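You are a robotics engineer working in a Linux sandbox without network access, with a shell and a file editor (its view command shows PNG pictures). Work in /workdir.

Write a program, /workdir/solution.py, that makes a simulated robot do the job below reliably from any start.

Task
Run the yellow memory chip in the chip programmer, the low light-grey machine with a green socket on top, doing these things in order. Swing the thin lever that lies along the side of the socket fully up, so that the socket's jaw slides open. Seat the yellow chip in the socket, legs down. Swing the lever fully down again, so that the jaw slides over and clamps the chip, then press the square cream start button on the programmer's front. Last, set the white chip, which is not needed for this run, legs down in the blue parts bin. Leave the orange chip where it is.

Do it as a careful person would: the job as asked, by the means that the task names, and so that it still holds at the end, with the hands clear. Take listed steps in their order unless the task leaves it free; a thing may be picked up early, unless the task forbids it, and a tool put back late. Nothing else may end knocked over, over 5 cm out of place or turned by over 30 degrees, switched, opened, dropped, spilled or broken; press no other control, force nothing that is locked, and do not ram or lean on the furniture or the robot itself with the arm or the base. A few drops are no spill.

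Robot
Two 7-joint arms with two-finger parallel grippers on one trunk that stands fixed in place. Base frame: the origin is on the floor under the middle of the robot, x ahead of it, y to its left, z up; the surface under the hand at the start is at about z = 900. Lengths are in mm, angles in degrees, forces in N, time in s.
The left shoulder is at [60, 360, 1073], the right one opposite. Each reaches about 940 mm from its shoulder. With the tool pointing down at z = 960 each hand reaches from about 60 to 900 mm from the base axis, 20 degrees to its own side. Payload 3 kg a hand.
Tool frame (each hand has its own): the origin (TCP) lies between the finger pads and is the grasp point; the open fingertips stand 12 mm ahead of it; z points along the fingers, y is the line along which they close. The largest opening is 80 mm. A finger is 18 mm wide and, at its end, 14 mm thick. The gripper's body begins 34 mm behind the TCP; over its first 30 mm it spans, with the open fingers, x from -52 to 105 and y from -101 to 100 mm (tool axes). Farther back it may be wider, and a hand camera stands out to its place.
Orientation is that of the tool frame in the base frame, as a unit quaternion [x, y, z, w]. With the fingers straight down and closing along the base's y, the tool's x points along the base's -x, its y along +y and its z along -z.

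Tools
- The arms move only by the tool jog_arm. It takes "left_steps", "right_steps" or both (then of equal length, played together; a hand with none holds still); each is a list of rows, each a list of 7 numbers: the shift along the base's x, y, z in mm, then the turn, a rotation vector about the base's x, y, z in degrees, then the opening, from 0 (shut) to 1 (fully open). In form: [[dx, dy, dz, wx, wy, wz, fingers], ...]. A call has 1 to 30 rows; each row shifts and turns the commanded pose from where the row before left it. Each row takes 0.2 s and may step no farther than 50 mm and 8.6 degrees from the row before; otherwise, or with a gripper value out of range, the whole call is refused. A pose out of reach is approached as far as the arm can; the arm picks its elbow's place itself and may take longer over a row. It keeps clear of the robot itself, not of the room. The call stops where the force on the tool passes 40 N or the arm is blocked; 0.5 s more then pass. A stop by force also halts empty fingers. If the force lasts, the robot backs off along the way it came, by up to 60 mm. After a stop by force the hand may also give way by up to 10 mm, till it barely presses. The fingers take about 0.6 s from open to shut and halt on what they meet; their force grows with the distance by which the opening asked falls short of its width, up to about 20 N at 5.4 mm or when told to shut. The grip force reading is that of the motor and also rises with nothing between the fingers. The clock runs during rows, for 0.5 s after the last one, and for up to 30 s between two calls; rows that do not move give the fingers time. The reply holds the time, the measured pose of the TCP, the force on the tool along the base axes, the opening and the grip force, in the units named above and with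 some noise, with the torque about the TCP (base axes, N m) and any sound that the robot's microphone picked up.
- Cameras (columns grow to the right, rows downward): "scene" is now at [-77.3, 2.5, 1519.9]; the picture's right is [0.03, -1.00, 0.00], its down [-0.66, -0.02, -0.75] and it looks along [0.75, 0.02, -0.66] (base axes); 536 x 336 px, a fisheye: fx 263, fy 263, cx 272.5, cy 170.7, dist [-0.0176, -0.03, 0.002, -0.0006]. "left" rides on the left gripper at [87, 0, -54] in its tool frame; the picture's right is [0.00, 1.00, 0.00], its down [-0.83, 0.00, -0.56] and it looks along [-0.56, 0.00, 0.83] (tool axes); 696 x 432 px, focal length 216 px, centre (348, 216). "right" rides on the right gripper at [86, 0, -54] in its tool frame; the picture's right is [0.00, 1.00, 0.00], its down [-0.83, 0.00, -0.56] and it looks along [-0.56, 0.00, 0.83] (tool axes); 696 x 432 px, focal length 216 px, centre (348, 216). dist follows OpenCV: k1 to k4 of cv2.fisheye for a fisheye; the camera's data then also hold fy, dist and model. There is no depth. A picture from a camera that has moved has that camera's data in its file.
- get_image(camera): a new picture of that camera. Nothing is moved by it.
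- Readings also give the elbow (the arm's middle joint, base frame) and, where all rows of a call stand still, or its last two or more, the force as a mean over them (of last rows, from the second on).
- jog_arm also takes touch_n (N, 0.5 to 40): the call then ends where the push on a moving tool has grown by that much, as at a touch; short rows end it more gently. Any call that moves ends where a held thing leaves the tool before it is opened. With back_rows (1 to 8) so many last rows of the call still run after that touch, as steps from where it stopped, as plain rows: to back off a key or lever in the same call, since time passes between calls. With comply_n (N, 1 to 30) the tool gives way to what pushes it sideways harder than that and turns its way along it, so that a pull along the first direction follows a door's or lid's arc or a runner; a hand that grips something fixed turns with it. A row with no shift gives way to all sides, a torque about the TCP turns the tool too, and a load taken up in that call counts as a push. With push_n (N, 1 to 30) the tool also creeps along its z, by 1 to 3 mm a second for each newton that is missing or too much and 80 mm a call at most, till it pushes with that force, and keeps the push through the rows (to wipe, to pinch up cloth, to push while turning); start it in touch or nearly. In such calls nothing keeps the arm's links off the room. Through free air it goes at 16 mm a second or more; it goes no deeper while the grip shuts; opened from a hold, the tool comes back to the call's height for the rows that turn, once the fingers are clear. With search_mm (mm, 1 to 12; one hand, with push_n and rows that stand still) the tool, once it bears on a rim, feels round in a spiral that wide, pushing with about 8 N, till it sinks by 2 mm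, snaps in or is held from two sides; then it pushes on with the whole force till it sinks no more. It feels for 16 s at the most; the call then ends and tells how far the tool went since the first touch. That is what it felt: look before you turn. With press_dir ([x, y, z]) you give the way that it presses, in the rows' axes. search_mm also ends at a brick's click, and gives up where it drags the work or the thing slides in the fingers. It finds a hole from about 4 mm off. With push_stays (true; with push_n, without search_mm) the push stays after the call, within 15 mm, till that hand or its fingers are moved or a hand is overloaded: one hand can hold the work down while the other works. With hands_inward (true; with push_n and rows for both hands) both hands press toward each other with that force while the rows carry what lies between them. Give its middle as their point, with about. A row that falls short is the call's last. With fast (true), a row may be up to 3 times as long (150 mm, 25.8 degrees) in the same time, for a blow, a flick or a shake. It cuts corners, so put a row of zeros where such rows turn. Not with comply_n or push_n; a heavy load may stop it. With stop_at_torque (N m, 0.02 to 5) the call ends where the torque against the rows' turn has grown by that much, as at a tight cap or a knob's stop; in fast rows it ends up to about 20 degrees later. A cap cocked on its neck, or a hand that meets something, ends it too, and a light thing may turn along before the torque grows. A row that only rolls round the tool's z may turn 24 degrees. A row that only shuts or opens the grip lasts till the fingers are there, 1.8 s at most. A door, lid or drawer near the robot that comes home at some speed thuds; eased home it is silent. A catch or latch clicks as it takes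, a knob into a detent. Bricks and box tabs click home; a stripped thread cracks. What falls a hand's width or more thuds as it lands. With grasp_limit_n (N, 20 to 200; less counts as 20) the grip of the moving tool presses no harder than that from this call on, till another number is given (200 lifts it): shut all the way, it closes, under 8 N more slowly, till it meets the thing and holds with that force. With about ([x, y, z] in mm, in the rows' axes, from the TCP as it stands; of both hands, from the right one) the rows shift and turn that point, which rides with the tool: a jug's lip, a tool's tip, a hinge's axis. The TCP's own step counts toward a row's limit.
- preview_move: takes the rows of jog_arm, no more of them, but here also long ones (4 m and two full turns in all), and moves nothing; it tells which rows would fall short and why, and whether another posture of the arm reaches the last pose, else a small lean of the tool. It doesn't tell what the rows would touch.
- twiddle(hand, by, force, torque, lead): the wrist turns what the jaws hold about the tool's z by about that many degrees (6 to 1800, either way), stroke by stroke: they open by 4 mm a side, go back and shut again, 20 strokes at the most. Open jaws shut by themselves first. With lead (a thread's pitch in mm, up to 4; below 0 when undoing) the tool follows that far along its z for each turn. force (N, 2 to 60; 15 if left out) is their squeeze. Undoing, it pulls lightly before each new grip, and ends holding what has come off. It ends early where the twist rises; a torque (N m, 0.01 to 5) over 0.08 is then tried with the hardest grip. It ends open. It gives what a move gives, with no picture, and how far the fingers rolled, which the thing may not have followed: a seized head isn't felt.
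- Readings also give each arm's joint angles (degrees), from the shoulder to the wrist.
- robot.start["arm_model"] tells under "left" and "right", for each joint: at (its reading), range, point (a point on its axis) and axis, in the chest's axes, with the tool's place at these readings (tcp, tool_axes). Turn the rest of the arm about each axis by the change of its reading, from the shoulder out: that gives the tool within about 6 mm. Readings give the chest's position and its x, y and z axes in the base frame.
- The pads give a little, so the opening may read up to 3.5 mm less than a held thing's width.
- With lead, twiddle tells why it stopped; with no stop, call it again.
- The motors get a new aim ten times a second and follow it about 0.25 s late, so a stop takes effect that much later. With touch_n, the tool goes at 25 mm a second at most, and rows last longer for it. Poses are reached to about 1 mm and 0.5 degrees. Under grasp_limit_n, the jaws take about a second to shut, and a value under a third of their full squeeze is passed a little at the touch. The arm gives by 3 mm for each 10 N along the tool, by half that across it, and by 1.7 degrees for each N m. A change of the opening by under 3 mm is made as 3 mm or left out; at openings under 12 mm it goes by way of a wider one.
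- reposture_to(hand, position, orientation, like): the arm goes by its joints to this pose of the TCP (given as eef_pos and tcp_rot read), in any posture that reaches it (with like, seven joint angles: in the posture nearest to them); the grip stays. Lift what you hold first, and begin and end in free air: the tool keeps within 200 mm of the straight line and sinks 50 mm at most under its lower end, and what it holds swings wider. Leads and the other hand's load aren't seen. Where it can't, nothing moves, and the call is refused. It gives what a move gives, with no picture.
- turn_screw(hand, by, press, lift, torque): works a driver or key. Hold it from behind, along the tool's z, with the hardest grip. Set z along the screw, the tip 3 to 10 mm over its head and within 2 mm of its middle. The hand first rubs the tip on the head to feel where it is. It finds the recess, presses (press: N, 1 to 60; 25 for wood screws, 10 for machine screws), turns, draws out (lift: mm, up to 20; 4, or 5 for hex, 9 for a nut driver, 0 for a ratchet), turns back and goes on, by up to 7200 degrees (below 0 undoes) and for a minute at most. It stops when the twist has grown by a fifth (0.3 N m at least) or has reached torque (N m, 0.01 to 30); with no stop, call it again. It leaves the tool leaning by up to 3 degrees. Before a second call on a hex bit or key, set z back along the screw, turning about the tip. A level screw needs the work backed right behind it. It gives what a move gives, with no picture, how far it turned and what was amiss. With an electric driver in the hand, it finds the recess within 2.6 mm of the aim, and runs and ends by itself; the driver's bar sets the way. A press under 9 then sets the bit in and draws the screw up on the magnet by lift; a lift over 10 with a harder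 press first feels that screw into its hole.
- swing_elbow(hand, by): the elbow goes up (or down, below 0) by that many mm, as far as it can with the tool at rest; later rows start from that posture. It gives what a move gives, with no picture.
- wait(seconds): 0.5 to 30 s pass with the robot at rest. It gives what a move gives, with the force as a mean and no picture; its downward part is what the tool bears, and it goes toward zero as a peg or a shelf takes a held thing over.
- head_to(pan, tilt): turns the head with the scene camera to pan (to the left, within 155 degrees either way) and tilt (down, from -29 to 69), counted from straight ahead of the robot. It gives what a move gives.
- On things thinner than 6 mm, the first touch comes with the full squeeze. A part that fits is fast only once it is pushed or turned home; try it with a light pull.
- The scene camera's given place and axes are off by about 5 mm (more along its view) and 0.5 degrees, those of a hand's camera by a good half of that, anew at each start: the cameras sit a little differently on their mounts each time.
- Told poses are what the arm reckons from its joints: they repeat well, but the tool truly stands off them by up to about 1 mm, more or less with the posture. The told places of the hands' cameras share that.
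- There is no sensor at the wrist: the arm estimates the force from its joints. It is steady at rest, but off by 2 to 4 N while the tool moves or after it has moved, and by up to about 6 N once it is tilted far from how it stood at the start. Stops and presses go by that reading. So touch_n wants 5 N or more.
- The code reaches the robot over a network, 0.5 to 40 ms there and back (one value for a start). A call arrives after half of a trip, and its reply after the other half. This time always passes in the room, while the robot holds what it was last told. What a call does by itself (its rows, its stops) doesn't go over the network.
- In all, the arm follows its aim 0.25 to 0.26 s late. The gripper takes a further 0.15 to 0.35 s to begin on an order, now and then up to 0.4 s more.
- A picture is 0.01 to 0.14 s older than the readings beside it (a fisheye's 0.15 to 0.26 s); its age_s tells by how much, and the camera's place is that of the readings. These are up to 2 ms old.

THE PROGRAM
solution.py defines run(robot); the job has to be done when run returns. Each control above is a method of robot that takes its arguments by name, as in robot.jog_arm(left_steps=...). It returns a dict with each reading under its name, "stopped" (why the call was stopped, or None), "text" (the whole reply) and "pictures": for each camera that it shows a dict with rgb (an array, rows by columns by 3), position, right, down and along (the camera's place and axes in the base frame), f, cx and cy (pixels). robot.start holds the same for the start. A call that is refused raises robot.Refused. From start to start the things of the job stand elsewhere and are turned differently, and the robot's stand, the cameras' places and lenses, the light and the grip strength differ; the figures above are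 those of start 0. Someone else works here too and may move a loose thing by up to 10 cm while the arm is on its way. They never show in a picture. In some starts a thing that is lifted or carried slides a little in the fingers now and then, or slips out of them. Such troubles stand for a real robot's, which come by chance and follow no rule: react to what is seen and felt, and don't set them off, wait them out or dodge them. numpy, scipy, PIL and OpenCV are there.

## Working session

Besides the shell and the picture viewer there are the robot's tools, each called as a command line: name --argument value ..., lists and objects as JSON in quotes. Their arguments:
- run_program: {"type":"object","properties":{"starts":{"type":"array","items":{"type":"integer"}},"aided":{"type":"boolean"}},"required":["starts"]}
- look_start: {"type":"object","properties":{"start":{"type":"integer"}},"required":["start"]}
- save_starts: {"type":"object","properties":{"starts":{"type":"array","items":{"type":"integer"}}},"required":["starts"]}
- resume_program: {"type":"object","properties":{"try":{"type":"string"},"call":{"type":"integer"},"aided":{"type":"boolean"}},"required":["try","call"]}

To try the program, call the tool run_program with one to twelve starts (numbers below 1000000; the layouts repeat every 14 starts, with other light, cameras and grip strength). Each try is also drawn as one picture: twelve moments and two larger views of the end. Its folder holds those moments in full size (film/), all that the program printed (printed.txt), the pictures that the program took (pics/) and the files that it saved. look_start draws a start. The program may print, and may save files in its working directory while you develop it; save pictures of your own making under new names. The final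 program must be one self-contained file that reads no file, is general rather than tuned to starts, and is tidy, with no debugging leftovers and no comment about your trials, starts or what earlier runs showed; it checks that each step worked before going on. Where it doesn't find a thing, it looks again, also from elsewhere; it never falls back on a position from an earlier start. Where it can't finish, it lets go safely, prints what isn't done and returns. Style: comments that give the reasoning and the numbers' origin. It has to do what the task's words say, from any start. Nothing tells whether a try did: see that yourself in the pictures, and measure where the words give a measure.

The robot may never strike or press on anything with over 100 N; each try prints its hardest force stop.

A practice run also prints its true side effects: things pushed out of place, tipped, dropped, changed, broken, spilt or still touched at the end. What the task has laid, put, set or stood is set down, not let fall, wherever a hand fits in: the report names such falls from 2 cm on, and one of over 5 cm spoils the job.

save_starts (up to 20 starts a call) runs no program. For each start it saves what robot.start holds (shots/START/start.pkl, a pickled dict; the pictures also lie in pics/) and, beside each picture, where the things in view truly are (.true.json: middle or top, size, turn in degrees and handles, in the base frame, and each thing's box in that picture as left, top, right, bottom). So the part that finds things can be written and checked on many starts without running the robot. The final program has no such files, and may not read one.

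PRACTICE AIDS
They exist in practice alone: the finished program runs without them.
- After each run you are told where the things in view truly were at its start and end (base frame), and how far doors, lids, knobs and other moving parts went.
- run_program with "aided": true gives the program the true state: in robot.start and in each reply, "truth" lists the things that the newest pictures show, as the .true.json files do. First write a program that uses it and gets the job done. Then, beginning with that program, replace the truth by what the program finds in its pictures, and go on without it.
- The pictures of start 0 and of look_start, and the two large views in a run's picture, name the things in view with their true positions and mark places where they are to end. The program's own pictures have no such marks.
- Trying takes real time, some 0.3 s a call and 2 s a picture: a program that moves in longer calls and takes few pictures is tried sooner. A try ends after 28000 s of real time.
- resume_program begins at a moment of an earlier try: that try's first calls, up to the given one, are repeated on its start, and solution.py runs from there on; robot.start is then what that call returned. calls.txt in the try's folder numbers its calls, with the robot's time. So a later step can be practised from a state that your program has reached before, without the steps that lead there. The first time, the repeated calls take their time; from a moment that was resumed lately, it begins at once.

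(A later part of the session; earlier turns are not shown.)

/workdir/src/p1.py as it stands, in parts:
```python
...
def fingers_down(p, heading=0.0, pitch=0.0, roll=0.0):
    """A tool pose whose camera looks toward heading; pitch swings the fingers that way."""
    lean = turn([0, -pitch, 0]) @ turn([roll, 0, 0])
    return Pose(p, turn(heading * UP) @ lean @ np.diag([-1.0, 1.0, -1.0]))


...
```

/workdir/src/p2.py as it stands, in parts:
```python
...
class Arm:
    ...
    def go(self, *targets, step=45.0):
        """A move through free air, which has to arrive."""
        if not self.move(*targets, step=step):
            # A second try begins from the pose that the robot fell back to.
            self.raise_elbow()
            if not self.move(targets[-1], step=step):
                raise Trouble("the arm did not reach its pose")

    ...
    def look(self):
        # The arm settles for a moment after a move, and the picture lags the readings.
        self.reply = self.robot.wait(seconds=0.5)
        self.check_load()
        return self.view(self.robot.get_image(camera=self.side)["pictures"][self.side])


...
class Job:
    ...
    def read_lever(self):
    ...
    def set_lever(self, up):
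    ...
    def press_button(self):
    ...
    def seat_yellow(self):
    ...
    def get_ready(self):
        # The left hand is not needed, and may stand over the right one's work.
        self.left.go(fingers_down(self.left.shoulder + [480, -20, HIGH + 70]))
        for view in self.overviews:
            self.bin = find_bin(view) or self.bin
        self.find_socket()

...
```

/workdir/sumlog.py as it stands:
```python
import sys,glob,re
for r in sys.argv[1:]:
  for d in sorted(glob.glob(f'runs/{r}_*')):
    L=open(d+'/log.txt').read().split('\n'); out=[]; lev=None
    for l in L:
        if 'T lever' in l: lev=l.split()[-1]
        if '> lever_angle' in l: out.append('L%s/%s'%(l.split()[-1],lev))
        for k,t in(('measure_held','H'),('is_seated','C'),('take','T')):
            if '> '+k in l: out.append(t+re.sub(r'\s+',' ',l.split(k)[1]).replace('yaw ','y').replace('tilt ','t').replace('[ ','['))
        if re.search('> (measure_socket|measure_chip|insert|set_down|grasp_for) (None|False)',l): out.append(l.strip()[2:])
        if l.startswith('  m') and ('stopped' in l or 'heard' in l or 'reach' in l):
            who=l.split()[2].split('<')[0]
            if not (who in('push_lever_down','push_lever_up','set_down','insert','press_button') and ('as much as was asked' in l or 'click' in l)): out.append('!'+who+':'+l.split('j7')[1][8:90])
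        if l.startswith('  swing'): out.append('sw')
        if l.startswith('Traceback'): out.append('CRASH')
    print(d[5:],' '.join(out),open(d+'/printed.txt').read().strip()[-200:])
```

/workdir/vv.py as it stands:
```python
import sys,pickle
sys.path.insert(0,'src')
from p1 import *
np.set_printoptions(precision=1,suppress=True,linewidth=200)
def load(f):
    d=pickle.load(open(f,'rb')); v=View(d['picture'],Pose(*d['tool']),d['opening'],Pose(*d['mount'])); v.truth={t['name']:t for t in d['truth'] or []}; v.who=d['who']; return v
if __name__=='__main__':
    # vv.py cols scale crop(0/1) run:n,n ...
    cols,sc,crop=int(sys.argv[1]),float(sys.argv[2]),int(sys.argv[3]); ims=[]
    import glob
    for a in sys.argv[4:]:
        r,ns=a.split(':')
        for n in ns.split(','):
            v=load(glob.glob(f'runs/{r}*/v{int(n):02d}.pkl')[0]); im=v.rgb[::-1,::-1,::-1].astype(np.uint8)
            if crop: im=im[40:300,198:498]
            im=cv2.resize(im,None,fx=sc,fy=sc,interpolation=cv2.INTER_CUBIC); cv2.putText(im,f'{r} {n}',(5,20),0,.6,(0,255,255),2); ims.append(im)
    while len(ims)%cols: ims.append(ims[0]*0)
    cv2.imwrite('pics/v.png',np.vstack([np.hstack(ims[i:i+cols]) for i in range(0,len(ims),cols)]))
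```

run_program --starts '[31,32,33,34,21,22,23,26]' --aided true

```text
start 31: the program ran to its end; ended at 163 s after 123 calls; force stops 0; side effects: none; picture: runs/016_start31/film.png
truly, at the start (base frame, mm): socket lever middle [696.0, -682.0, 972.0], turned to 85.0 degrees (shut 0.0, open 85.0); boot memory chip middle [354.0, -283.0, 905.0], turned -135.0 degrees; chip socket top [743.0, -671.0, 964.0], turned -135.0 degrees; chip programmer start button middle [645.0, -664.0, 933.0], slid to -0.0 (shut 0.0, open 3.0); blank memory chip middle [658.0, 21.0, 905.0], turned -45.0 degrees; parts bin top [617.0, -164.0, 904.0], turned -126.0 degrees; rechargeable cell middle [261.0, -692.0, 907.0], turned -135.0 degrees; rechargeable cell middle [288.0, -718.0, 907.0], turned -135.0 degrees; air nozzle middle [343.0, -746.0, 913.0], turned -135.0 degrees; air nozzle middle [308.0, -781.0, 913.0], turned -135.0 degrees; test memory chip middle [619.0, -343.0, 905.0], turned -135.0 degrees
truly, at the end (base frame, mm): socket lever middle [696.0, -684.0, 972.0], turned to 84.9 degrees (shut 0.0, open 85.0); boot memory chip middle [742.0, -671.0, 969.0], turned -134.0 degrees; chip socket top [743.0, -673.0, 964.0], turned -134.0 degrees; chip programmer start button middle [645.0, -667.0, 933.0], slid to -0.0 (shut 0.0, open 3.0); blank memory chip middle [616.0, -164.0, 909.0], turned -92.0 degrees; parts bin top [617.0, -164.0, 904.0], turned -126.0 degrees; test memory chip middle [619.0, -343.0, 905.0], turned -135.0 degrees; resistor substrate middle [795.0, -251.0, 909.0], turned -135.0 degrees; resistor substrate middle [840.0, -206.0, 909.0], turned -135.0 degrees; black work tray top [863.0, -184.0, 903.0], turned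 -135.0 degrees; resistor substrate middle [885.0, -161.0, 909.0], turned -135.0 degrees; resistance tester start button middle [907.0, -311.0, 933.0], slid to -0.0 (shut 0.0, open 3.0); chip eraser start button middle [755.0, -463.0, 933.0], slid to -0.0 (shut 0.0, open 3.0); resistor substrate middle [931.0, -116.0, 909.0], turned -135.0 degrees; eraser drawer middle [840.0, -465.0, 973.0], slid to 0.0 (shut 0.0, open 115.0); chip eraser middle [870.0, -495.0, 967.0], turned -45.0 degrees
truly, parts that move: socket lever turns from 0 (shut) to 85 (open) degrees: 85 at the start, 0 to 85 on the way, 84.9 at the end; chip programmer start button slides from 0 (shut) to 3 (open) mm: -0 at the start, -0 to 3 on the way, -0 at the end; socket jaw slides from 0 (shut) to 4 (open) mm: 4.3 at the start, 0 to 4.3 on the way, 4.3 at the end; chip eraser start button slides from 0 (shut) to 3 (open) mm: -0 at the start, -0 to -0 on the way, -0 at the end; eraser drawer slides from 0 (shut) to 115 (open) mm: 0 at the start, 0 to 0 on the way, 0 at the end; cell charger start button slides from 0 (shut) to 3 (open) mm: -0 at the start, -0 to -0 on the way, -0 at the end; trim stage start button slides from 0 (shut) to 3 (open) mm: -0 at the start, -0 to -0 on the way, -0 at the end; resistance tester start button slides from 0 (shut) to 3 (open) mm: -0 at the start, -0 to -0 on the way, -0 at the end

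start 32: the program ran to its end; ended at 171 s after 130 calls; force stops 0; side effects: none; picture: runs/016_start32/film.png
truly, at the start (base frame, mm): socket lever middle [696.0, -682.0, 972.0], turned to 85.0 degrees (shut 0.0, open 85.0); boot memory chip middle [354.0, -283.0, 905.0], turned -135.0 degrees; chip socket top [743.0, -671.0, 964.0], turned -135.0 degrees; chip programmer start button middle [645.0, -664.0, 933.0], slid to -0.0 (shut 0.0, open 3.0); blank memory chip middle [651.0, 38.0, 905.0], turned 8.0 degrees; parts bin top [595.0, -138.0, 904.0], turned -88.0 degrees; test memory chip middle [619.0, -343.0, 905.0], turned -135.0 degrees; chip eraser start button middle [755.0, -463.0, 933.0], slid to -0.0 (shut 0.0, open 3.0); air nozzle middle [343.0, -746.0, 913.0], turned -135.0 degrees; rechargeable cell middle [261.0, -692.0, 907.0], turned -135.0 degrees; rechargeable cell middle [288.0, -718.0, 907.0], turned -135.0 degrees; socket jaw middle [749.0, -678.0, 967.0], slid to 4.3 (shut 0.0, open 4.0); cell charger start button middle [525.0, -806.0, 933.0], slid to -0.0 (shut 0.0, open 3.0); chip programmer middle [753.0, -682.0, 937.0], turned -45.0 degrees; eraser drawer middle [840.0, -465.0, 973.0], slid to 0.0 (shut 0.0, open 115.0); air nozzle middle [308.0, -781.0, 913.0], turned -135.0 degrees
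truly, at the end (base frame, mm): socket lever middle [695.0, -682.0, 972.0], turned to 84.9 degrees (shut 0.0, open 85.0); boot memory chip middle [741.0, -670.0, 969.0], turned -135.0 degrees; chip socket top [742.0, -672.0, 964.0], turned -135.0 degrees; chip programmer start button middle [645.0, -665.0, 933.0], slid to -0.0 (shut 0.0, open 3.0); blank memory chip middle [560.0, -198.0, 909.0], turned -54.0 degrees; parts bin top [561.0, -195.0, 904.0], turned -88.0 degrees; test memory chip middle [619.0, -343.0, 905.0], turned -135.0 degrees; resistor substrate middle [795.0, -251.0, 909.0], turned -135.0 degrees; resistor substrate middle [840.0, -206.0, 909.0], turned -135.0 degrees; black work tray top [863.0, -184.0, 903.0], turned -135.0 degrees; chip eraser start button middle [755.0, -463.0, 933.0], slid to -0.0 (shut 0.0, open 3.0); resistor substrate middle [885.0, -161.0, 909.0], turned -135.0 degrees; eraser drawer middle [840.0, -465.0, 973.0], slid to 0.0 (shut 0.0, open 115.0); resistor substrate middle [931.0, -116.0, 909.0], turned -135.0 degrees
truly, parts that move: socket lever turns from 0 (shut) to 85 (open) degrees: 85 at the start, -0 to 85 on the way, 84.9 at the end; chip programmer start button slides from 0 (shut) to 3 (open) mm: -0 at the start, -0 to 3 on the way, -0 at the end; chip eraser start button slides from 0 (shut) to 3 (open) mm: -0 at the start, -0 to -0 on the way, -0 at the end; socket jaw slides from 0 (shut) to 4 (open) mm: 4.3 at the start, -0 to 4.3 on the way, 4.3 at the end; cell charger start button slides from 0 (shut) to 3 (open) mm: -0 at the start, -0 to -0 on the way, -0 at the end; eraser drawer slides from 0 (shut) to 115 (open) mm: 0 at the start, 0 to 0 on the way, 0 at the end; resistance tester start button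 slides from 0 (shut) to 3 (open) mm: -0 at the start, -0 to -0 on the way, -0 at the end; trim stage start button slides from 0 (shut) to 3 (open) mm: -0 at the start, -0 to -0 on the way, -0 at the end

start 33: the program ran to its end; ended at 167 s after 125 calls; force stops 0; side effects: none; picture: runs/016_start33/film.png
truly, at the start (base frame, mm): socket lever middle [696.0, -682.0, 972.0], turned to 85.0 degrees (shut 0.0, open 85.0); boot memory chip middle [354.0, -283.0, 905.0], turned -135.0 degrees; chip socket top [743.0, -671.0, 964.0], turned -135.0 degrees; chip programmer start button middle [645.0, -664.0, 933.0], slid to -0.0 (shut 0.0, open 3.0); blank memory chip middle [648.0, 28.0, 905.0], turned -1.0 degrees; parts bin top [590.0, -109.0, 904.0], turned 154.0 degrees; circuit board middle [209.0, -802.0, 905.0], turned -135.0 degrees; rechargeable cell middle [261.0, -692.0, 907.0], turned -135.0 degrees; rechargeable cell middle [288.0, -718.0, 907.0], turned -135.0 degrees; air nozzle middle [308.0, -781.0, 913.0], turned -135.0 degrees; air nozzle middle [343.0, -746.0, 913.0], turned -135.0 degrees; ultrasonic bath start button middle [313.0, -905.0, 933.0], slid to -0.0 (shut 0.0, open 3.0); flux brush middle [283.0, -877.0, 905.0], turned -135.0 degrees; bath cup middle [418.0, -926.0, 1001.0], turned -45.0 degrees; sponge middle [110.0, -951.0, 916.0]; ultrasonic bath middle [418.0, -926.0, 954.0], turned -45.0 degrees
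truly, at the end (base frame, mm): chip socket top [742.0, -673.0, 964.0], turned -134.0 degrees; blank memory chip middle [591.0, -112.0, 909.0], turned 8.0 degrees; parts bin top [590.0, -109.0, 904.0], turned 154.0 degrees; test memory chip middle [619.0, -343.0, 905.0], turned -135.0 degrees; resistor substrate middle [795.0, -251.0, 909.0], turned -135.0 degrees; resistor substrate middle [840.0, -206.0, 909.0], turned -135.0 degrees; black work tray top [863.0, -184.0, 903.0], turned -135.0 degrees; resistor substrate middle [885.0, -161.0, 909.0], turned -135.0 degrees; resistor substrate middle [931.0, -116.0, 909.0], turned -135.0 degrees; resistance tester start button middle [907.0, -311.0, 933.0], slid to -0.0 (shut 0.0, open 3.0); chip eraser start button middle [755.0, -463.0, 933.0], slid to -0.0 (shut 0.0, open 3.0)
truly, parts that move: socket lever turns from 0 (shut) to 85 (open) degrees: 85 at the start, 0 to 85 on the way, 84.9 at the end; chip programmer start button slides from 0 (shut) to 3 (open) mm: -0 at the start, -0 to 3 on the way, -0 at the end; ultrasonic bath start button slides from 0 (shut) to 3 (open) mm: -0 at the start, -0 to -0 on the way, -0 at the end; socket jaw slides from 0 (shut) to 4 (open) mm: 4.3 at the start, 0 to 4.3 on the way, 4.3 at the end; chip eraser start button slides from 0 (shut) to 3 (open) mm: -0 at the start, -0 to -0 on the way, -0 at the end; eraser drawer slides from 0 (shut) to 115 (open) mm: 0 at the start, 0 to 0 on the way, 0 at the end; cell charger start button slides from 0 (shut) to 3 (open) mm: -0 at the start, -0 to -0 on the way, -0 at the end; resistance tester start button slides from 0 (shut) to 3 (open) mm: -0 at the start, -0 to -0 on the way, -0 at the end

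start 34: the program ran to its end; ended at 169 s after 126 calls; force stops 0; side effects: none; picture: runs/016_start34/film.png
truly, at the start (base frame, mm): socket lever middle [696.0, -682.0, 972.0], turned to 85.0 degrees (shut 0.0, open 85.0); boot memory chip middle [354.0, -288.0, 905.0], turned 96.0 degrees; chip socket top [743.0, -671.0, 964.0], turned -135.0 degrees; blank memory chip middle [671.0, 31.0, 905.0], turned 147.0 degrees; parts bin top [619.0, -123.0, 904.0], turned -149.0 degrees; rechargeable cell middle [261.0, -692.0, 907.0], turned -135.0 degrees; rechargeable cell middle [288.0, -718.0, 907.0], turned -135.0 degrees; air nozzle middle [343.0, -746.0, 913.0], turned -135.0 degrees; air nozzle middle [308.0, -781.0, 913.0], turned -135.0 degrees; test memory chip middle [619.0, -343.0, 905.0], turned -135.0 degrees; circuit board middle [209.0, -802.0, 905.0], turned -135.0 degrees
truly, at the end (base frame, mm): boot memory chip middle [742.0, -671.0, 969.0], turned -135.0 degrees; chip socket top [743.0, -672.0, 964.0], turned -135.0 degrees; blank memory chip middle [620.0, -125.0, 909.0], turned 177.0 degrees; parts bin top [620.0, -123.0, 904.0], turned -149.0 degrees; resistor substrate middle [795.0, -251.0, 909.0], turned -135.0 degrees; test memory chip middle [619.0, -343.0, 905.0], turned -135.0 degrees; resistor substrate middle [840.0, -206.0, 909.0], turned -135.0 degrees; black work tray top [863.0, -184.0, 903.0], turned -135.0 degrees; resistor substrate middle [885.0, -161.0, 909.0], turned -135.0 degrees; resistor substrate middle [931.0, -116.0, 909.0], turned -135.0 degrees; resistance tester start button middle [907.0, -311.0, 933.0], slid to -0.0 (shut 0.0, open 3.0); chip eraser start button middle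 [755.0, -463.0, 933.0], slid to -0.0 (shut 0.0, open 3.0); eraser drawer middle [840.0, -465.0, 973.0], slid to 0.0 (shut 0.0, open 115.0); trim stage start button middle [1009.0, -53.0, 933.0], slid to -0.0 (shut 0.0, open 3.0)
truly, parts that move: socket lever turns from 0 (shut) to 85 (open) degrees: 85 at the start, -0 to 85 on the way, 84.9 at the end; socket jaw slides from 0 (shut) to 4 (open) mm: 4.3 at the start, -0 to 4.3 on the way, 4.3 at the end; chip eraser start button slides from 0 (shut) to 3 (open) mm: -0 at the start, -0 to -0 on the way, -0 at the end; eraser drawer slides from 0 (shut) to 115 (open) mm: 0 at the start, 0 to 0 on the way, 0 at the end; cell charger start button slides from 0 (shut) to 3 (open) mm: -0 at the start, -0 to -0 on the way, -0 at the end; chip programmer start button slides from 0 (shut) to 3 (open) mm: -0 at the start, -0 to 3 on the way, -0 at the end; trim stage start button slides from 0 (shut) to 3 (open) mm: -0 at the start, -0 to -0 on the way, -0 at the end; resistance tester start button slides from 0 (shut) to 3 (open) mm: -0 at the start, -0 to -0 on the way, -0 at the end

start 21: the program ran to its end; ended at 167 s after 123 calls; force stops 0; side effects: none; picture: runs/016_start21/film.png
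truly, at the start (base frame, mm): socket lever middle [696.0, -682.0, 972.0], turned to 85.0 degrees (shut 0.0, open 85.0); boot memory chip middle [354.0, -283.0, 905.0], turned -135.0 degrees; chip socket top [743.0, -671.0, 964.0], turned -135.0 degrees; chip programmer start button middle [645.0, -664.0, 933.0], slid to -0.0 (shut 0.0, open 3.0); blank memory chip middle [652.0, 6.0, 905.0], turned 11.0 degrees; parts bin top [517.0, -227.0, 904.0], turned -81.0 degrees; test memory chip middle [619.0, -343.0, 905.0], turned -135.0 degrees; chip eraser start button middle [755.0, -463.0, 933.0], slid to -0.0 (shut 0.0, open 3.0); air nozzle middle [343.0, -746.0, 913.0], turned -135.0 degrees; rechargeable cell middle [288.0, -718.0, 907.0], turned -135.0 degrees; cell charger start button middle [525.0, -806.0, 933.0], slid to -0.0 (shut 0.0, open 3.0); air nozzle middle [308.0, -781.0, 913.0], turned -135.0 degrees; chip programmer middle [753.0, -682.0, 937.0], turned -45.0 degrees; resistor substrate middle [795.0, -251.0, 909.0], turned -135.0 degrees; cell charger middle [605.0, -816.0, 934.0], turned -45.0 degrees; eraser drawer middle [840.0, -465.0, 973.0], slid to 0.0 (shut 0.0, open 115.0)
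truly, at the end (base frame, mm): chip socket top [743.0, -673.0, 964.0], turned -134.0 degrees; blank memory chip middle [516.0, -226.0, 909.0], turned -25.0 degrees; parts bin top [517.0, -227.0, 904.0], turned -81.0 degrees; test memory chip middle [619.0, -343.0, 905.0], turned -135.0 degrees; resistor substrate middle [795.0, -251.0, 909.0], turned -135.0 degrees; chip eraser start button middle [755.0, -463.0, 933.0], slid to -0.0 (shut 0.0, open 3.0); resistor substrate middle [840.0, -206.0, 909.0], turned -135.0 degrees; black work tray top [863.0, -184.0, 903.0], turned -135.0 degrees; eraser drawer middle [840.0, -465.0, 973.0], slid to 0.0 (shut 0.0, open 115.0); resistor substrate middle [885.0, -161.0, 909.0], turned -135.0 degrees; resistance tester start button middle [907.0, -311.0, 933.0], slid to -0.0 (shut 0.0, open 3.0)
truly, parts that move: socket lever turns from 0 (shut) to 85 (open) degrees: 85 at the start, -0 to 85 on the way, 84.9 at the end; chip programmer start button slides from 0 (shut) to 3 (open) mm: -0 at the start, -0 to 3 on the way, -0 at the end; chip eraser start button slides from 0 (shut) to 3 (open) mm: -0 at the start, -0 to -0 on the way, -0 at the end; cell charger start button slides from 0 (shut) to 3 (open) mm: -0 at the start, -0 to -0 on the way, -0 at the end; eraser drawer slides from 0 (shut) to 115 (open) mm: 0 at the start, 0 to 0 on the way, 0 at the end; socket jaw slides from 0 (shut) to 4 (open) mm: 4.3 at the start, -0 to 4.3 on the way, 4.3 at the end; probe arm turns from 0 (shut) to 95 (open) degrees: 95 at the start, 95 to 95 on the way, 95 at the end; resistance tester start button slides from 0 (shut) to 3 (open) mm: -0 at the start, -0 to -0 on the way, -0 at the end

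start 22: the program ran to its end; ended at 169 s after 123 calls; force stops 0; side effects: none; picture: runs/016_start22/film.png
truly, at the start (base frame, mm): socket lever middle [695.0, -682.0, 972.0], turned to 85.0 degrees (shut 0.0, open 85.0); boot memory chip middle [354.0, -283.0, 905.0], turned -135.0 degrees; chip socket top [742.0, -672.0, 964.0], turned -135.0 degrees; chip programmer start button middle [645.0, -665.0, 933.0], slid to -0.0 (shut 0.0, open 3.0); blank memory chip middle [682.0, 21.0, 905.0], turned 2.0 degrees; parts bin top [637.0, -127.0, 904.0], turned -137.0 degrees; rechargeable cell middle [261.0, -692.0, 907.0], turned -135.0 degrees; rechargeable cell middle [288.0, -718.0, 907.0], turned -135.0 degrees; air nozzle middle [343.0, -746.0, 913.0], turned -135.0 degrees
truly, at the end (base frame, mm): socket lever middle [695.0, -684.0, 972.0], turned to 84.9 degrees (shut 0.0, open 85.0); boot memory chip middle [741.0, -671.0, 969.0], turned -134.0 degrees; chip socket top [742.0, -673.0, 964.0], turned -134.0 degrees; chip programmer start button middle [644.0, -667.0, 933.0], slid to -0.0 (shut 0.0, open 3.0); blank memory chip middle [638.0, -128.0, 909.0], turned 9.0 degrees; parts bin top [637.0, -127.0, 904.0], turned -137.0 degrees; resistor substrate middle [795.0, -252.0, 909.0], turned -135.0 degrees; resistor substrate middle [840.0, -206.0, 909.0], turned -135.0 degrees; test memory chip middle [619.0, -343.0, 905.0], turned -135.0 degrees; black work tray top [863.0, -184.0, 903.0], turned -135.0 degrees; resistor substrate middle [885.0, -161.0, 909.0], turned -135.0 degrees; resistor substrate middle [931.0, -116.0, 909.0], turned -135.0 degrees; resistance tester start button middle [906.0, -311.0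, 933.0], slid to -0.0 (shut 0.0, open 3.0); chip eraser start button middle [754.0, -463.0, 933.0], slid to -0.0 (shut 0.0, open 3.0); eraser drawer middle [840.0, -465.0, 973.0], slid to 0.0 (shut 0.0, open 115.0); trim stage start button middle [1009.0, -53.0, 933.0], slid to -0.0 (shut 0.0, open 3.0)
truly, parts that move: socket lever turns from 0 (shut) to 85 (open) degrees: 85 at the start, -0 to 85 on the way, 84.9 at the end; chip programmer start button slides from 0 (shut) to 3 (open) mm: -0 at the start, -0 to 3 on the way, -0 at the end; socket jaw slides from 0 (shut) to 4 (open) mm: 4.3 at the start, -0 to 4.3 on the way, 4.3 at the end; chip eraser start button slides from 0 (shut) to 3 (open) mm: -0 at the start, -0 to -0 on the way, -0 at the end; eraser drawer slides from 0 (shut) to 115 (open) mm: 0 at the start, 0 to 0 on the way, 0 at the end; cell charger start button slides from 0 (shut) to 3 (open) mm: -0 at the start, -0 to -0 on the way, -0 at the end; trim stage start button slides from 0 (shut) to 3 (open) mm: -0 at the start, -0 to -0 on the way, -0 at the end; resistance tester start button slides from 0 (shut) to 3 (open) mm: -0 at the start, -0 to -0 on the way, -0 at the end

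start 23: the program ran to its end; ended at 200 s after 146 calls; force stops 0; side effects: none; picture: runs/016_start23/film.png
truly, at the start (base frame, mm): socket lever middle [696.0, -682.0, 972.0], turned to 85.0 degrees (shut 0.0, open 85.0); boot memory chip middle [368.0, -270.0, 905.0], turned 75.0 degrees; chip socket top [743.0, -671.0, 964.0], turned -135.0 degrees; chip programmer start button middle [645.0, -664.0, 933.0], slid to -0.0 (shut 0.0, open 3.0); blank memory chip middle [682.0, 19.0, 905.0], turned -116.0 degrees; parts bin top [540.0, -204.0, 904.0], turned -27.0 degrees; rechargeable cell middle [261.0, -692.0, 907.0], turned -135.0 degrees; air nozzle middle [343.0, -746.0, 913.0], turned -135.0 degrees; rechargeable cell middle [288.0, -718.0, 907.0], turned -135.0 degrees; air nozzle middle [308.0, -781.0, 913.0], turned -135.0 degrees; cell charger start button middle [525.0, -806.0, 933.0], slid to -0.0 (shut 0.0, open 3.0); bath cup middle [418.0, -926.0, 1001.0], turned -45.0 degrees; circuit board middle [209.0, -802.0, 905.0], turned -135.0 degrees; cell charger middle [605.0, -816.0, 934.0], turned -45.0 degrees; ultrasonic bath start button middle [313.0, -905.0, 933.0], slid to -0.0 (shut 0.0, open 3.0); ultrasonic bath middle [418.0, -926.0, 954.0], turned -45.0 degrees
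truly, at the end (base frame, mm): socket lever middle [695.0, -684.0, 972.0], turned to 84.9 degrees (shut 0.0, open 85.0); boot memory chip middle [741.0, -671.0, 969.0], turned -134.0 degrees; chip socket top [742.0, -672.0, 964.0], turned -134.0 degrees; chip programmer start button middle [645.0, -667.0, 933.0], slid to -0.0 (shut 0.0, open 3.0); blank memory chip middle [539.0, -206.0, 909.0], turned -61.0 degrees; parts bin top [540.0, -204.0, 904.0], turned -27.0 degrees; test memory chip middle [619.0, -343.0, 905.0], turned -135.0 degrees; resistor substrate middle [795.0, -251.0, 909.0], turned -135.0 degrees; resistor substrate middle [840.0, -206.0, 909.0], turned -135.0 degrees; chip eraser start button middle [755.0, -463.0, 933.0], slid to -0.0 (shut 0.0, open 3.0); black work tray top [863.0, -184.0, 903.0], turned -135.0 degrees; resistor substrate middle [885.0, -161.0, 909.0], turned -135.0 degrees; eraser drawer middle [840.0, -465.0, 973.0], slid to 0.0 (shut 0.0, open 115.0)
truly, parts that move: socket lever turns from 0 (shut) to 85 (open) degrees: 85 at the start, -0 to 85 on the way, 84.9 at the end; chip programmer start button slides from 0 (shut) to 3 (open) mm: -0 at the start, -0 to 3 on the way, -0 at the end; cell charger start button slides from 0 (shut) to 3 (open) mm: -0 at the start, -0 to -0 on the way, -0 at the end; ultrasonic bath start button slides from 0 (shut) to 3 (open) mm: -0 at the start, -0 to -0 on the way, -0 at the end; socket jaw slides from 0 (shut) to 4 (open) mm: 4.3 at the start, -0 to 4.3 on the way, 4.3 at the end; chip eraser start button slides from 0 (shut) to 3 (open) mm: -0 at the start, -0 to -0 on the way, -0 at the end; eraser drawer slides from 0 (shut) to 115 (open) mm: 0 at the start, 0 to 0 on the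 way, 0 at the end; trim stage start button slides from 0 (shut) to 3 (open) mm: -0 at the start, -0 to -0 on the way, -0 at the end

start 26: the program ran to its end; ended at 198 s after 147 calls; force stops 0; side effects: none; picture: runs/016_start26/film.png
truly, at the start (base frame, mm): socket lever middle [695.0, -682.0, 972.0], turned to 85.0 degrees (shut 0.0, open 85.0); boot memory chip middle [329.0, -282.0, 905.0], turned -52.0 degrees; chip socket top [742.0, -672.0, 964.0], turned -135.0 degrees; chip programmer start button middle [645.0, -665.0, 933.0], slid to -0.0 (shut 0.0, open 3.0); blank memory chip middle [643.0, 23.0, 905.0], turned 143.0 degrees; parts bin top [481.0, -219.0, 904.0], turned 120.0 degrees; test memory chip middle [619.0, -343.0, 905.0], turned -135.0 degrees; chip eraser start button middle [754.0, -463.0, 933.0], slid to -0.0 (shut 0.0, open 3.0); air nozzle middle [343.0, -746.0, 913.0], turned -135.0 degrees; socket jaw middle [749.0, -678.0, 967.0], slid to 4.3 (shut 0.0, open 4.0); rechargeable cell middle [261.0, -692.0, 907.0], turned -135.0 degrees; rechargeable cell middle [288.0, -718.0, 907.0], turned -135.0 degrees; cell charger start button middle [525.0, -806.0, 933.0], slid to -0.0 (shut 0.0, open 3.0); chip programmer middle [753.0, -682.0, 937.0], turned -45.0 degrees; eraser drawer middle [840.0, -465.0, 973.0], slid to 0.0 (shut 0.0, open 115.0); cell charger middle [605.0, -817.0, 934.0], turned -45.0 degrees
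truly, at the end (base frame, mm): socket lever middle [696.0, -683.0, 972.0], turned to 84.9 degrees (shut 0.0, open 85.0); boot memory chip middle [742.0, -671.0, 969.0], turned -135.0 degrees; chip socket top [743.0, -673.0, 964.0], turned -135.0 degrees; chip programmer start button middle [645.0, -666.0, 933.0], slid to -0.0 (shut 0.0, open 3.0); blank memory chip middle [483.0, -219.0, 909.0], turned 176.0 degrees; parts bin top [481.0, -219.0, 904.0], turned 120.0 degrees; test memory chip middle [619.0, -343.0, 905.0], turned -135.0 degrees; resistor substrate middle [795.0, -252.0, 909.0], turned -135.0 degrees; chip eraser start button middle [754.0, -463.0, 933.0], slid to -0.0 (shut 0.0, open 3.0); resistor substrate middle [840.0, -206.0, 909.0], turned -135.0 degrees; black work tray top [863.0, -184.0, 903.0], turned -135.0 degrees
truly, parts that move: socket lever turns from 0 (shut) to 85 (open) degrees: 85 at the start, -0 to 85 on the way, 84.9 at the end; chip programmer start button slides from 0 (shut) to 3 (open) mm: -0 at the start, -0 to 3 on the way, -0 at the end; chip eraser start button slides from 0 (shut) to 3 (open) mm: -0 at the start, -0 to -0 on the way, -0 at the end; socket jaw slides from 0 (shut) to 4 (open) mm: 4.3 at the start, -0 to 4.3 on the way, 4.3 at the end; cell charger start button slides from 0 (shut) to 3 (open) mm: -0 at the start, -0 to -0 on the way, -0 at the end; eraser drawer slides from 0 (shut) to 115 (open) mm: 0 at the start, 0 to 0 on the way, 0 at the end; trim stage start button slides from 0 (shut) to 3 (open) mm: -0 at the start, -0 to -0 on the way, -0 at the end; resistance tester start button slides from 0 (shut) to 3 (open) mm: -0 at the start, -0 to -0 on the way, -0 at the end
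```

```bash
cd /workdir && python sumlog.py 016; a=""; for s in 21 22 23 26 31 32; do n=$(grep -E "^v[0-9]+ _press" runs/016_start$s/log.txt | cut -c2-3); a="$a 016_start$s:$((10#$n))"; done; echo $a; python vv.py 3 1.6 1 $a
```

```text
016_start21 L83.75/85.0 L8.5/8.9 L-0.75/0.0 T True H [0.3 0. 6.1] y-0.1 t0.2 C True L-0.25/0.0 L73.5/74.5 L84.25/85.0 T True 
016_start22 L83.75/85.0 L10.5/10.5 L-0.25/0.0 T True H [0.8 -0.1 6.3] y-0.1 t0.3 C True L-0.5/0.0 L73.25/74.3 L82.75/85.0 T True 
016_start23 L83.5/85.0 L7.5/8.8 L-0.75/0.0 grasp_for None T True sw T True H [-0.3 -0. 5.6] y-0.1 t0.5 C True L-1.25/0.0 L70.0/70.8 L84.25/85.0 T True 
016_start26 L84.5/85.0 L9.5/9.4 L0.0/0.0 grasp_for None T True sw T True H [0.8 -0. 7.2] y-0.2 t0.3 C True L0.25/0.0 L76.75/77.3 L84.75/85.0 T True 
016_start31 L83.75/85.0 L9.0/9.1 L-0.25/0.0 T True H [0.6 0. 6.7] y-0.1 t0.5 C True L0.0/0.0 L75.25/76.3 L84.5/85.0 T True 
016_start32 L84.25/85.0 L4.5/5.0 L-0.5/0.0 T True H [0.8 -0.1 6. ] y0.2 t0.5 C True L-0.75/0.0 L71.75/73.2 L83.5/85.0 T True 
016_start33 L83.25/85.0 L10.25/10.3 L-0.5/0.0 sw T True H [-0. -0. 7.1] y0.2 t0.9 C True L-0.25/0.0 L73.75/74.4 L84.0/85.0 T True 
016_start34 L83.0/85.0 L9.25/9.4 L-0.25/0.0 sw T True H [0.2 0. 6.3] y-0.0 t0.2 C True L-0.5/0.0 L77.5/79.2 L83.0/85.0 sw T True 
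016_start21:14 016_start22:14 016_start23:17 016_start26:17 016_start31:14 016_start32:14
```

View /workdir/pics/v.png

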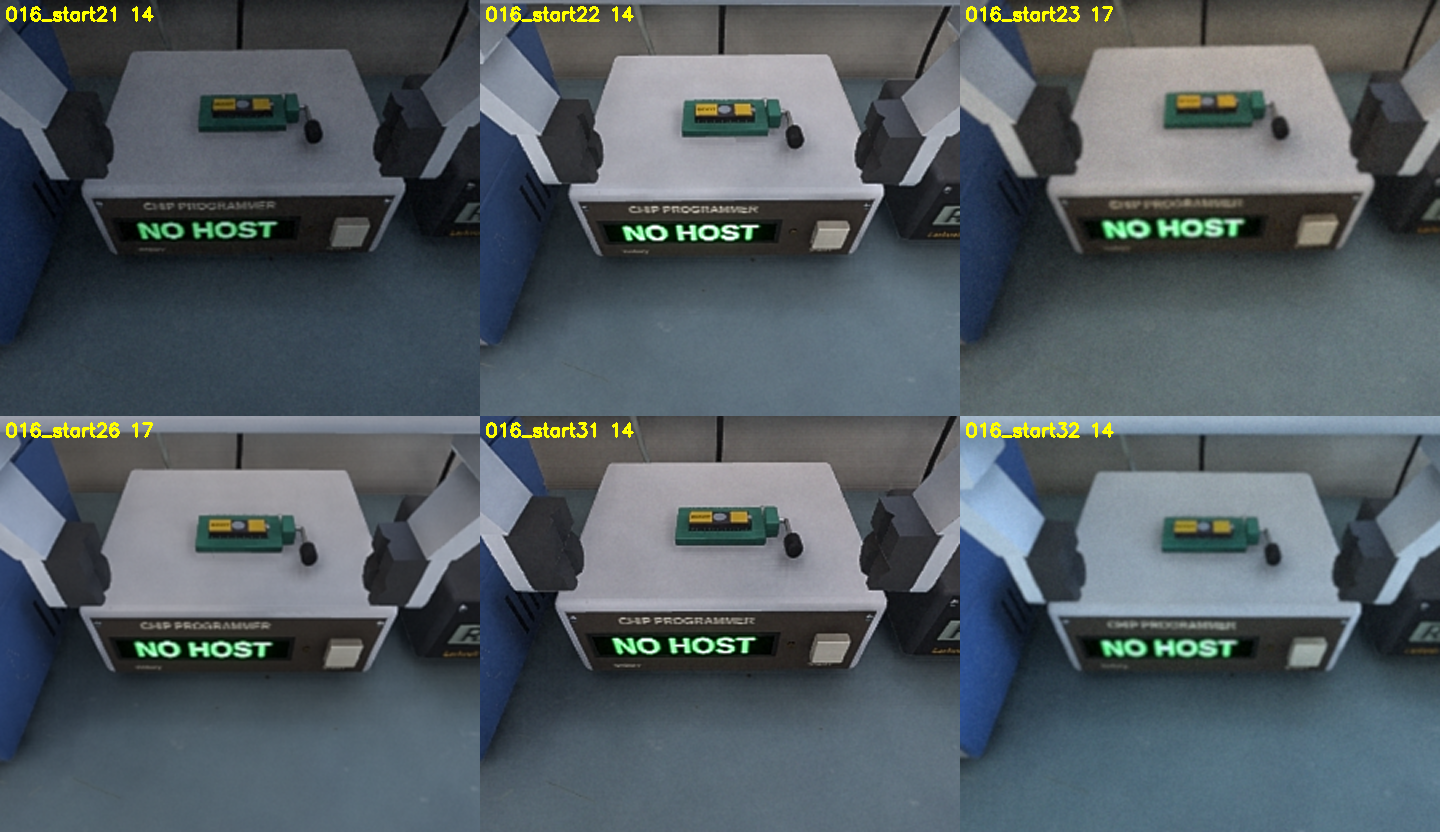

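```bash
cd /workdir && grep -E "^v[0-9]+" runs/016_start31/log.txt; python vv.py 3 1.6 1 016_start31:1,2,3,9,10,13
```

```text
v01 look_from<overview<find<find_socket<get_
v02 look_from<measure<find<find_socket<get_r
v03 look_at_socket<read_lever<set_lever<<lam
v04 look_at_socket<read_lever<set_lever<<lam
v05 look_at_socket<read_lever<set_lever<<lam
v06 look_from<overview<find<find_chip<seat_y
v07 look_from<measure<find<find_chip<seat_ye
v08 take<seat_yellow
v09 look_at_socket<insert<seat_yellow
v10 look_at_socket<is_seated<seat_yellow
v11 look_at_socket<read_lever<set_lever<<lam
v12 look_at_socket<read_lever<set_lever<<lam
v13 look_at_socket<read_lever<set_lever<<lam
v14 _press
v15 look_from<overview<find<find_bin<bin_whi
v16 look_from<overview<find<find_chip<bin_wh
v17 look_from<measure<find<find_chip<bin_whi
v18 take<bin_white
v19 lower_into_bin<bin_white
v20 look_from<overview<find<find_chip<bin_wh
v21 look_from<measure<find<find_chip<bin_whi
```

View /workdir/pics/v.png

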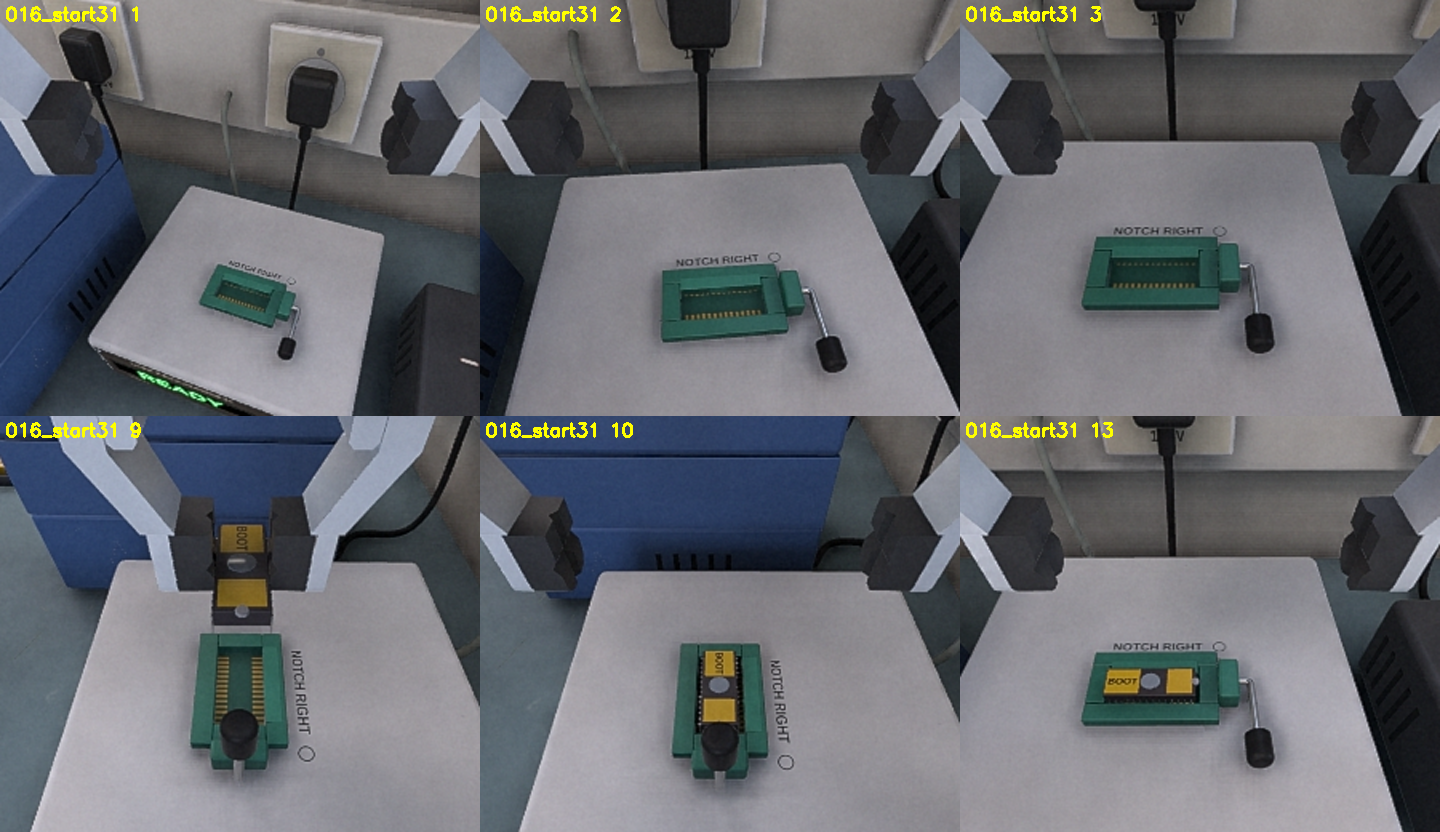

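```bash
cd /workdir && cat > src/t_host.py <<'E'

def _plan(self):
    self.get_ready(); self.read_lever()
    def show():
        self.arm.opening = 80.0
        self.arm.go(self.socket @ fingers_down([-130, 0, 68])); self.arm.look()
    show()
    self.press_button()
    self.arm.reply = self.arm.robot.wait(seconds=20); self.arm.look()
    self.set_lever(True); show()
    self.seat_yellow(); show()
    self.set_lever(False); show()
    self.press_button()
    self.arm.reply = self.arm.robot.wait(seconds=20); self.arm.look()
Job.run = _plan
E
cat src/p1.py src/p2.py src/dbg.py src/t_host.py > solution.py
```

```text
(no output)
```

run_program --starts '[31]' --aided true

```text
start 31: the program ran to its end; ended at 189 s after 120 calls; force stops 0; side effects: none; picture: runs/017_start31/film.png
truly, at the start (base frame, mm): socket lever middle [696.0, -682.0, 972.0], turned to 85.0 degrees (shut 0.0, open 85.0); boot memory chip middle [354.0, -283.0, 905.0], turned -135.0 degrees; chip socket top [743.0, -671.0, 964.0], turned -135.0 degrees; chip programmer start button middle [645.0, -664.0, 933.0], slid to -0.0 (shut 0.0, open 3.0); blank memory chip middle [658.0, 21.0, 905.0], turned -45.0 degrees; parts bin top [617.0, -164.0, 904.0], turned -126.0 degrees; rechargeable cell middle [261.0, -692.0, 907.0], turned -135.0 degrees; rechargeable cell middle [288.0, -718.0, 907.0], turned -135.0 degrees; air nozzle middle [343.0, -746.0, 913.0], turned -135.0 degrees; air nozzle middle [308.0, -781.0, 913.0], turned -135.0 degrees; test memory chip middle [619.0, -343.0, 905.0], turned -135.0 degrees
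truly, at the end (base frame, mm): socket lever middle [695.0, -684.0, 972.0], turned to 84.9 degrees (shut 0.0, open 85.0); boot memory chip middle [741.0, -671.0, 969.0], turned -134.0 degrees; chip socket top [742.0, -673.0, 964.0], turned -134.0 degrees; chip programmer start button middle [644.0, -667.0, 933.0], slid to -0.0 (shut 0.0, open 3.0); blank memory chip middle [658.0, 21.0, 905.0], turned -45.0 degrees; parts bin top [617.0, -164.0, 904.0], turned -126.0 degrees; socket jaw middle [748.0, -679.0, 967.0], slid to 4.3 (shut 0.0, open 4.0); chip programmer middle [753.0, -683.0, 937.0], turned -44.0 degrees; chip eraser start button middle [755.0, -463.0, 933.0], slid to -0.0 (shut 0.0, open 3.0); eraser drawer middle [840.0, -465.0, 973.0], slid to 0.0 (shut 0.0, open 115.0); chip eraser middle [870.0, -495.0, 967.0], turned -45.0 degrees; chip programmer plug middle [861.0, -790.0, 1030.0], turned -135.0 degrees; cell charger middle [605.0, -816.0, 934.0], turned -45.0 degrees; cell charger start button middle [525.0, -806.0, 933.0], slid to -0.0 (shut 0.0, open 3.0); test memory chip middle [619.0, -343.0, 905.0], turned -135.0 degrees; chip programmer cord middle [833.0, -776.0, 931.0]
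truly, parts that move: socket lever turns from 0 (shut) to 85 (open) degrees: 85 at the start, 0 to 85 on the way, 84.9 at the end; chip programmer start button slides from 0 (shut) to 3 (open) mm: -0 at the start, -0 to 3 on the way, -0 at the end; socket jaw slides from 0 (shut) to 4 (open) mm: 4.3 at the start, 0 to 4.3 on the way, 4.3 at the end; chip eraser start button slides from 0 (shut) to 3 (open) mm: -0 at the start, -0 to -0 on the way, -0 at the end; eraser drawer slides from 0 (shut) to 115 (open) mm: 0 at the start, 0 to 0 on the way, 0 at the end; cell charger start button slides from 0 (shut) to 3 (open) mm: -0 at the start, -0 to -0 on the way, -0 at the end
```

```bash
cd /workdir && ns=$(grep -E "^v[0-9]+ (show|_press|_plan)" runs/017_start31/log.txt | cut -c2-3 | sed 's/^0//' | paste -sd,); grep -E "^v[0-9]+ (show|_press|_plan)" runs/017_start31/log.txt; python vv.py 4 1.2 1 017_start31:$ns
```

```text
v04 show<_plan
v05 _press<_plan
v06 _plan<_run_code
v10 show<_plan
v16 show<_plan
v20 show<_plan
v21 _press<_plan
v22 _plan<_run_code
```

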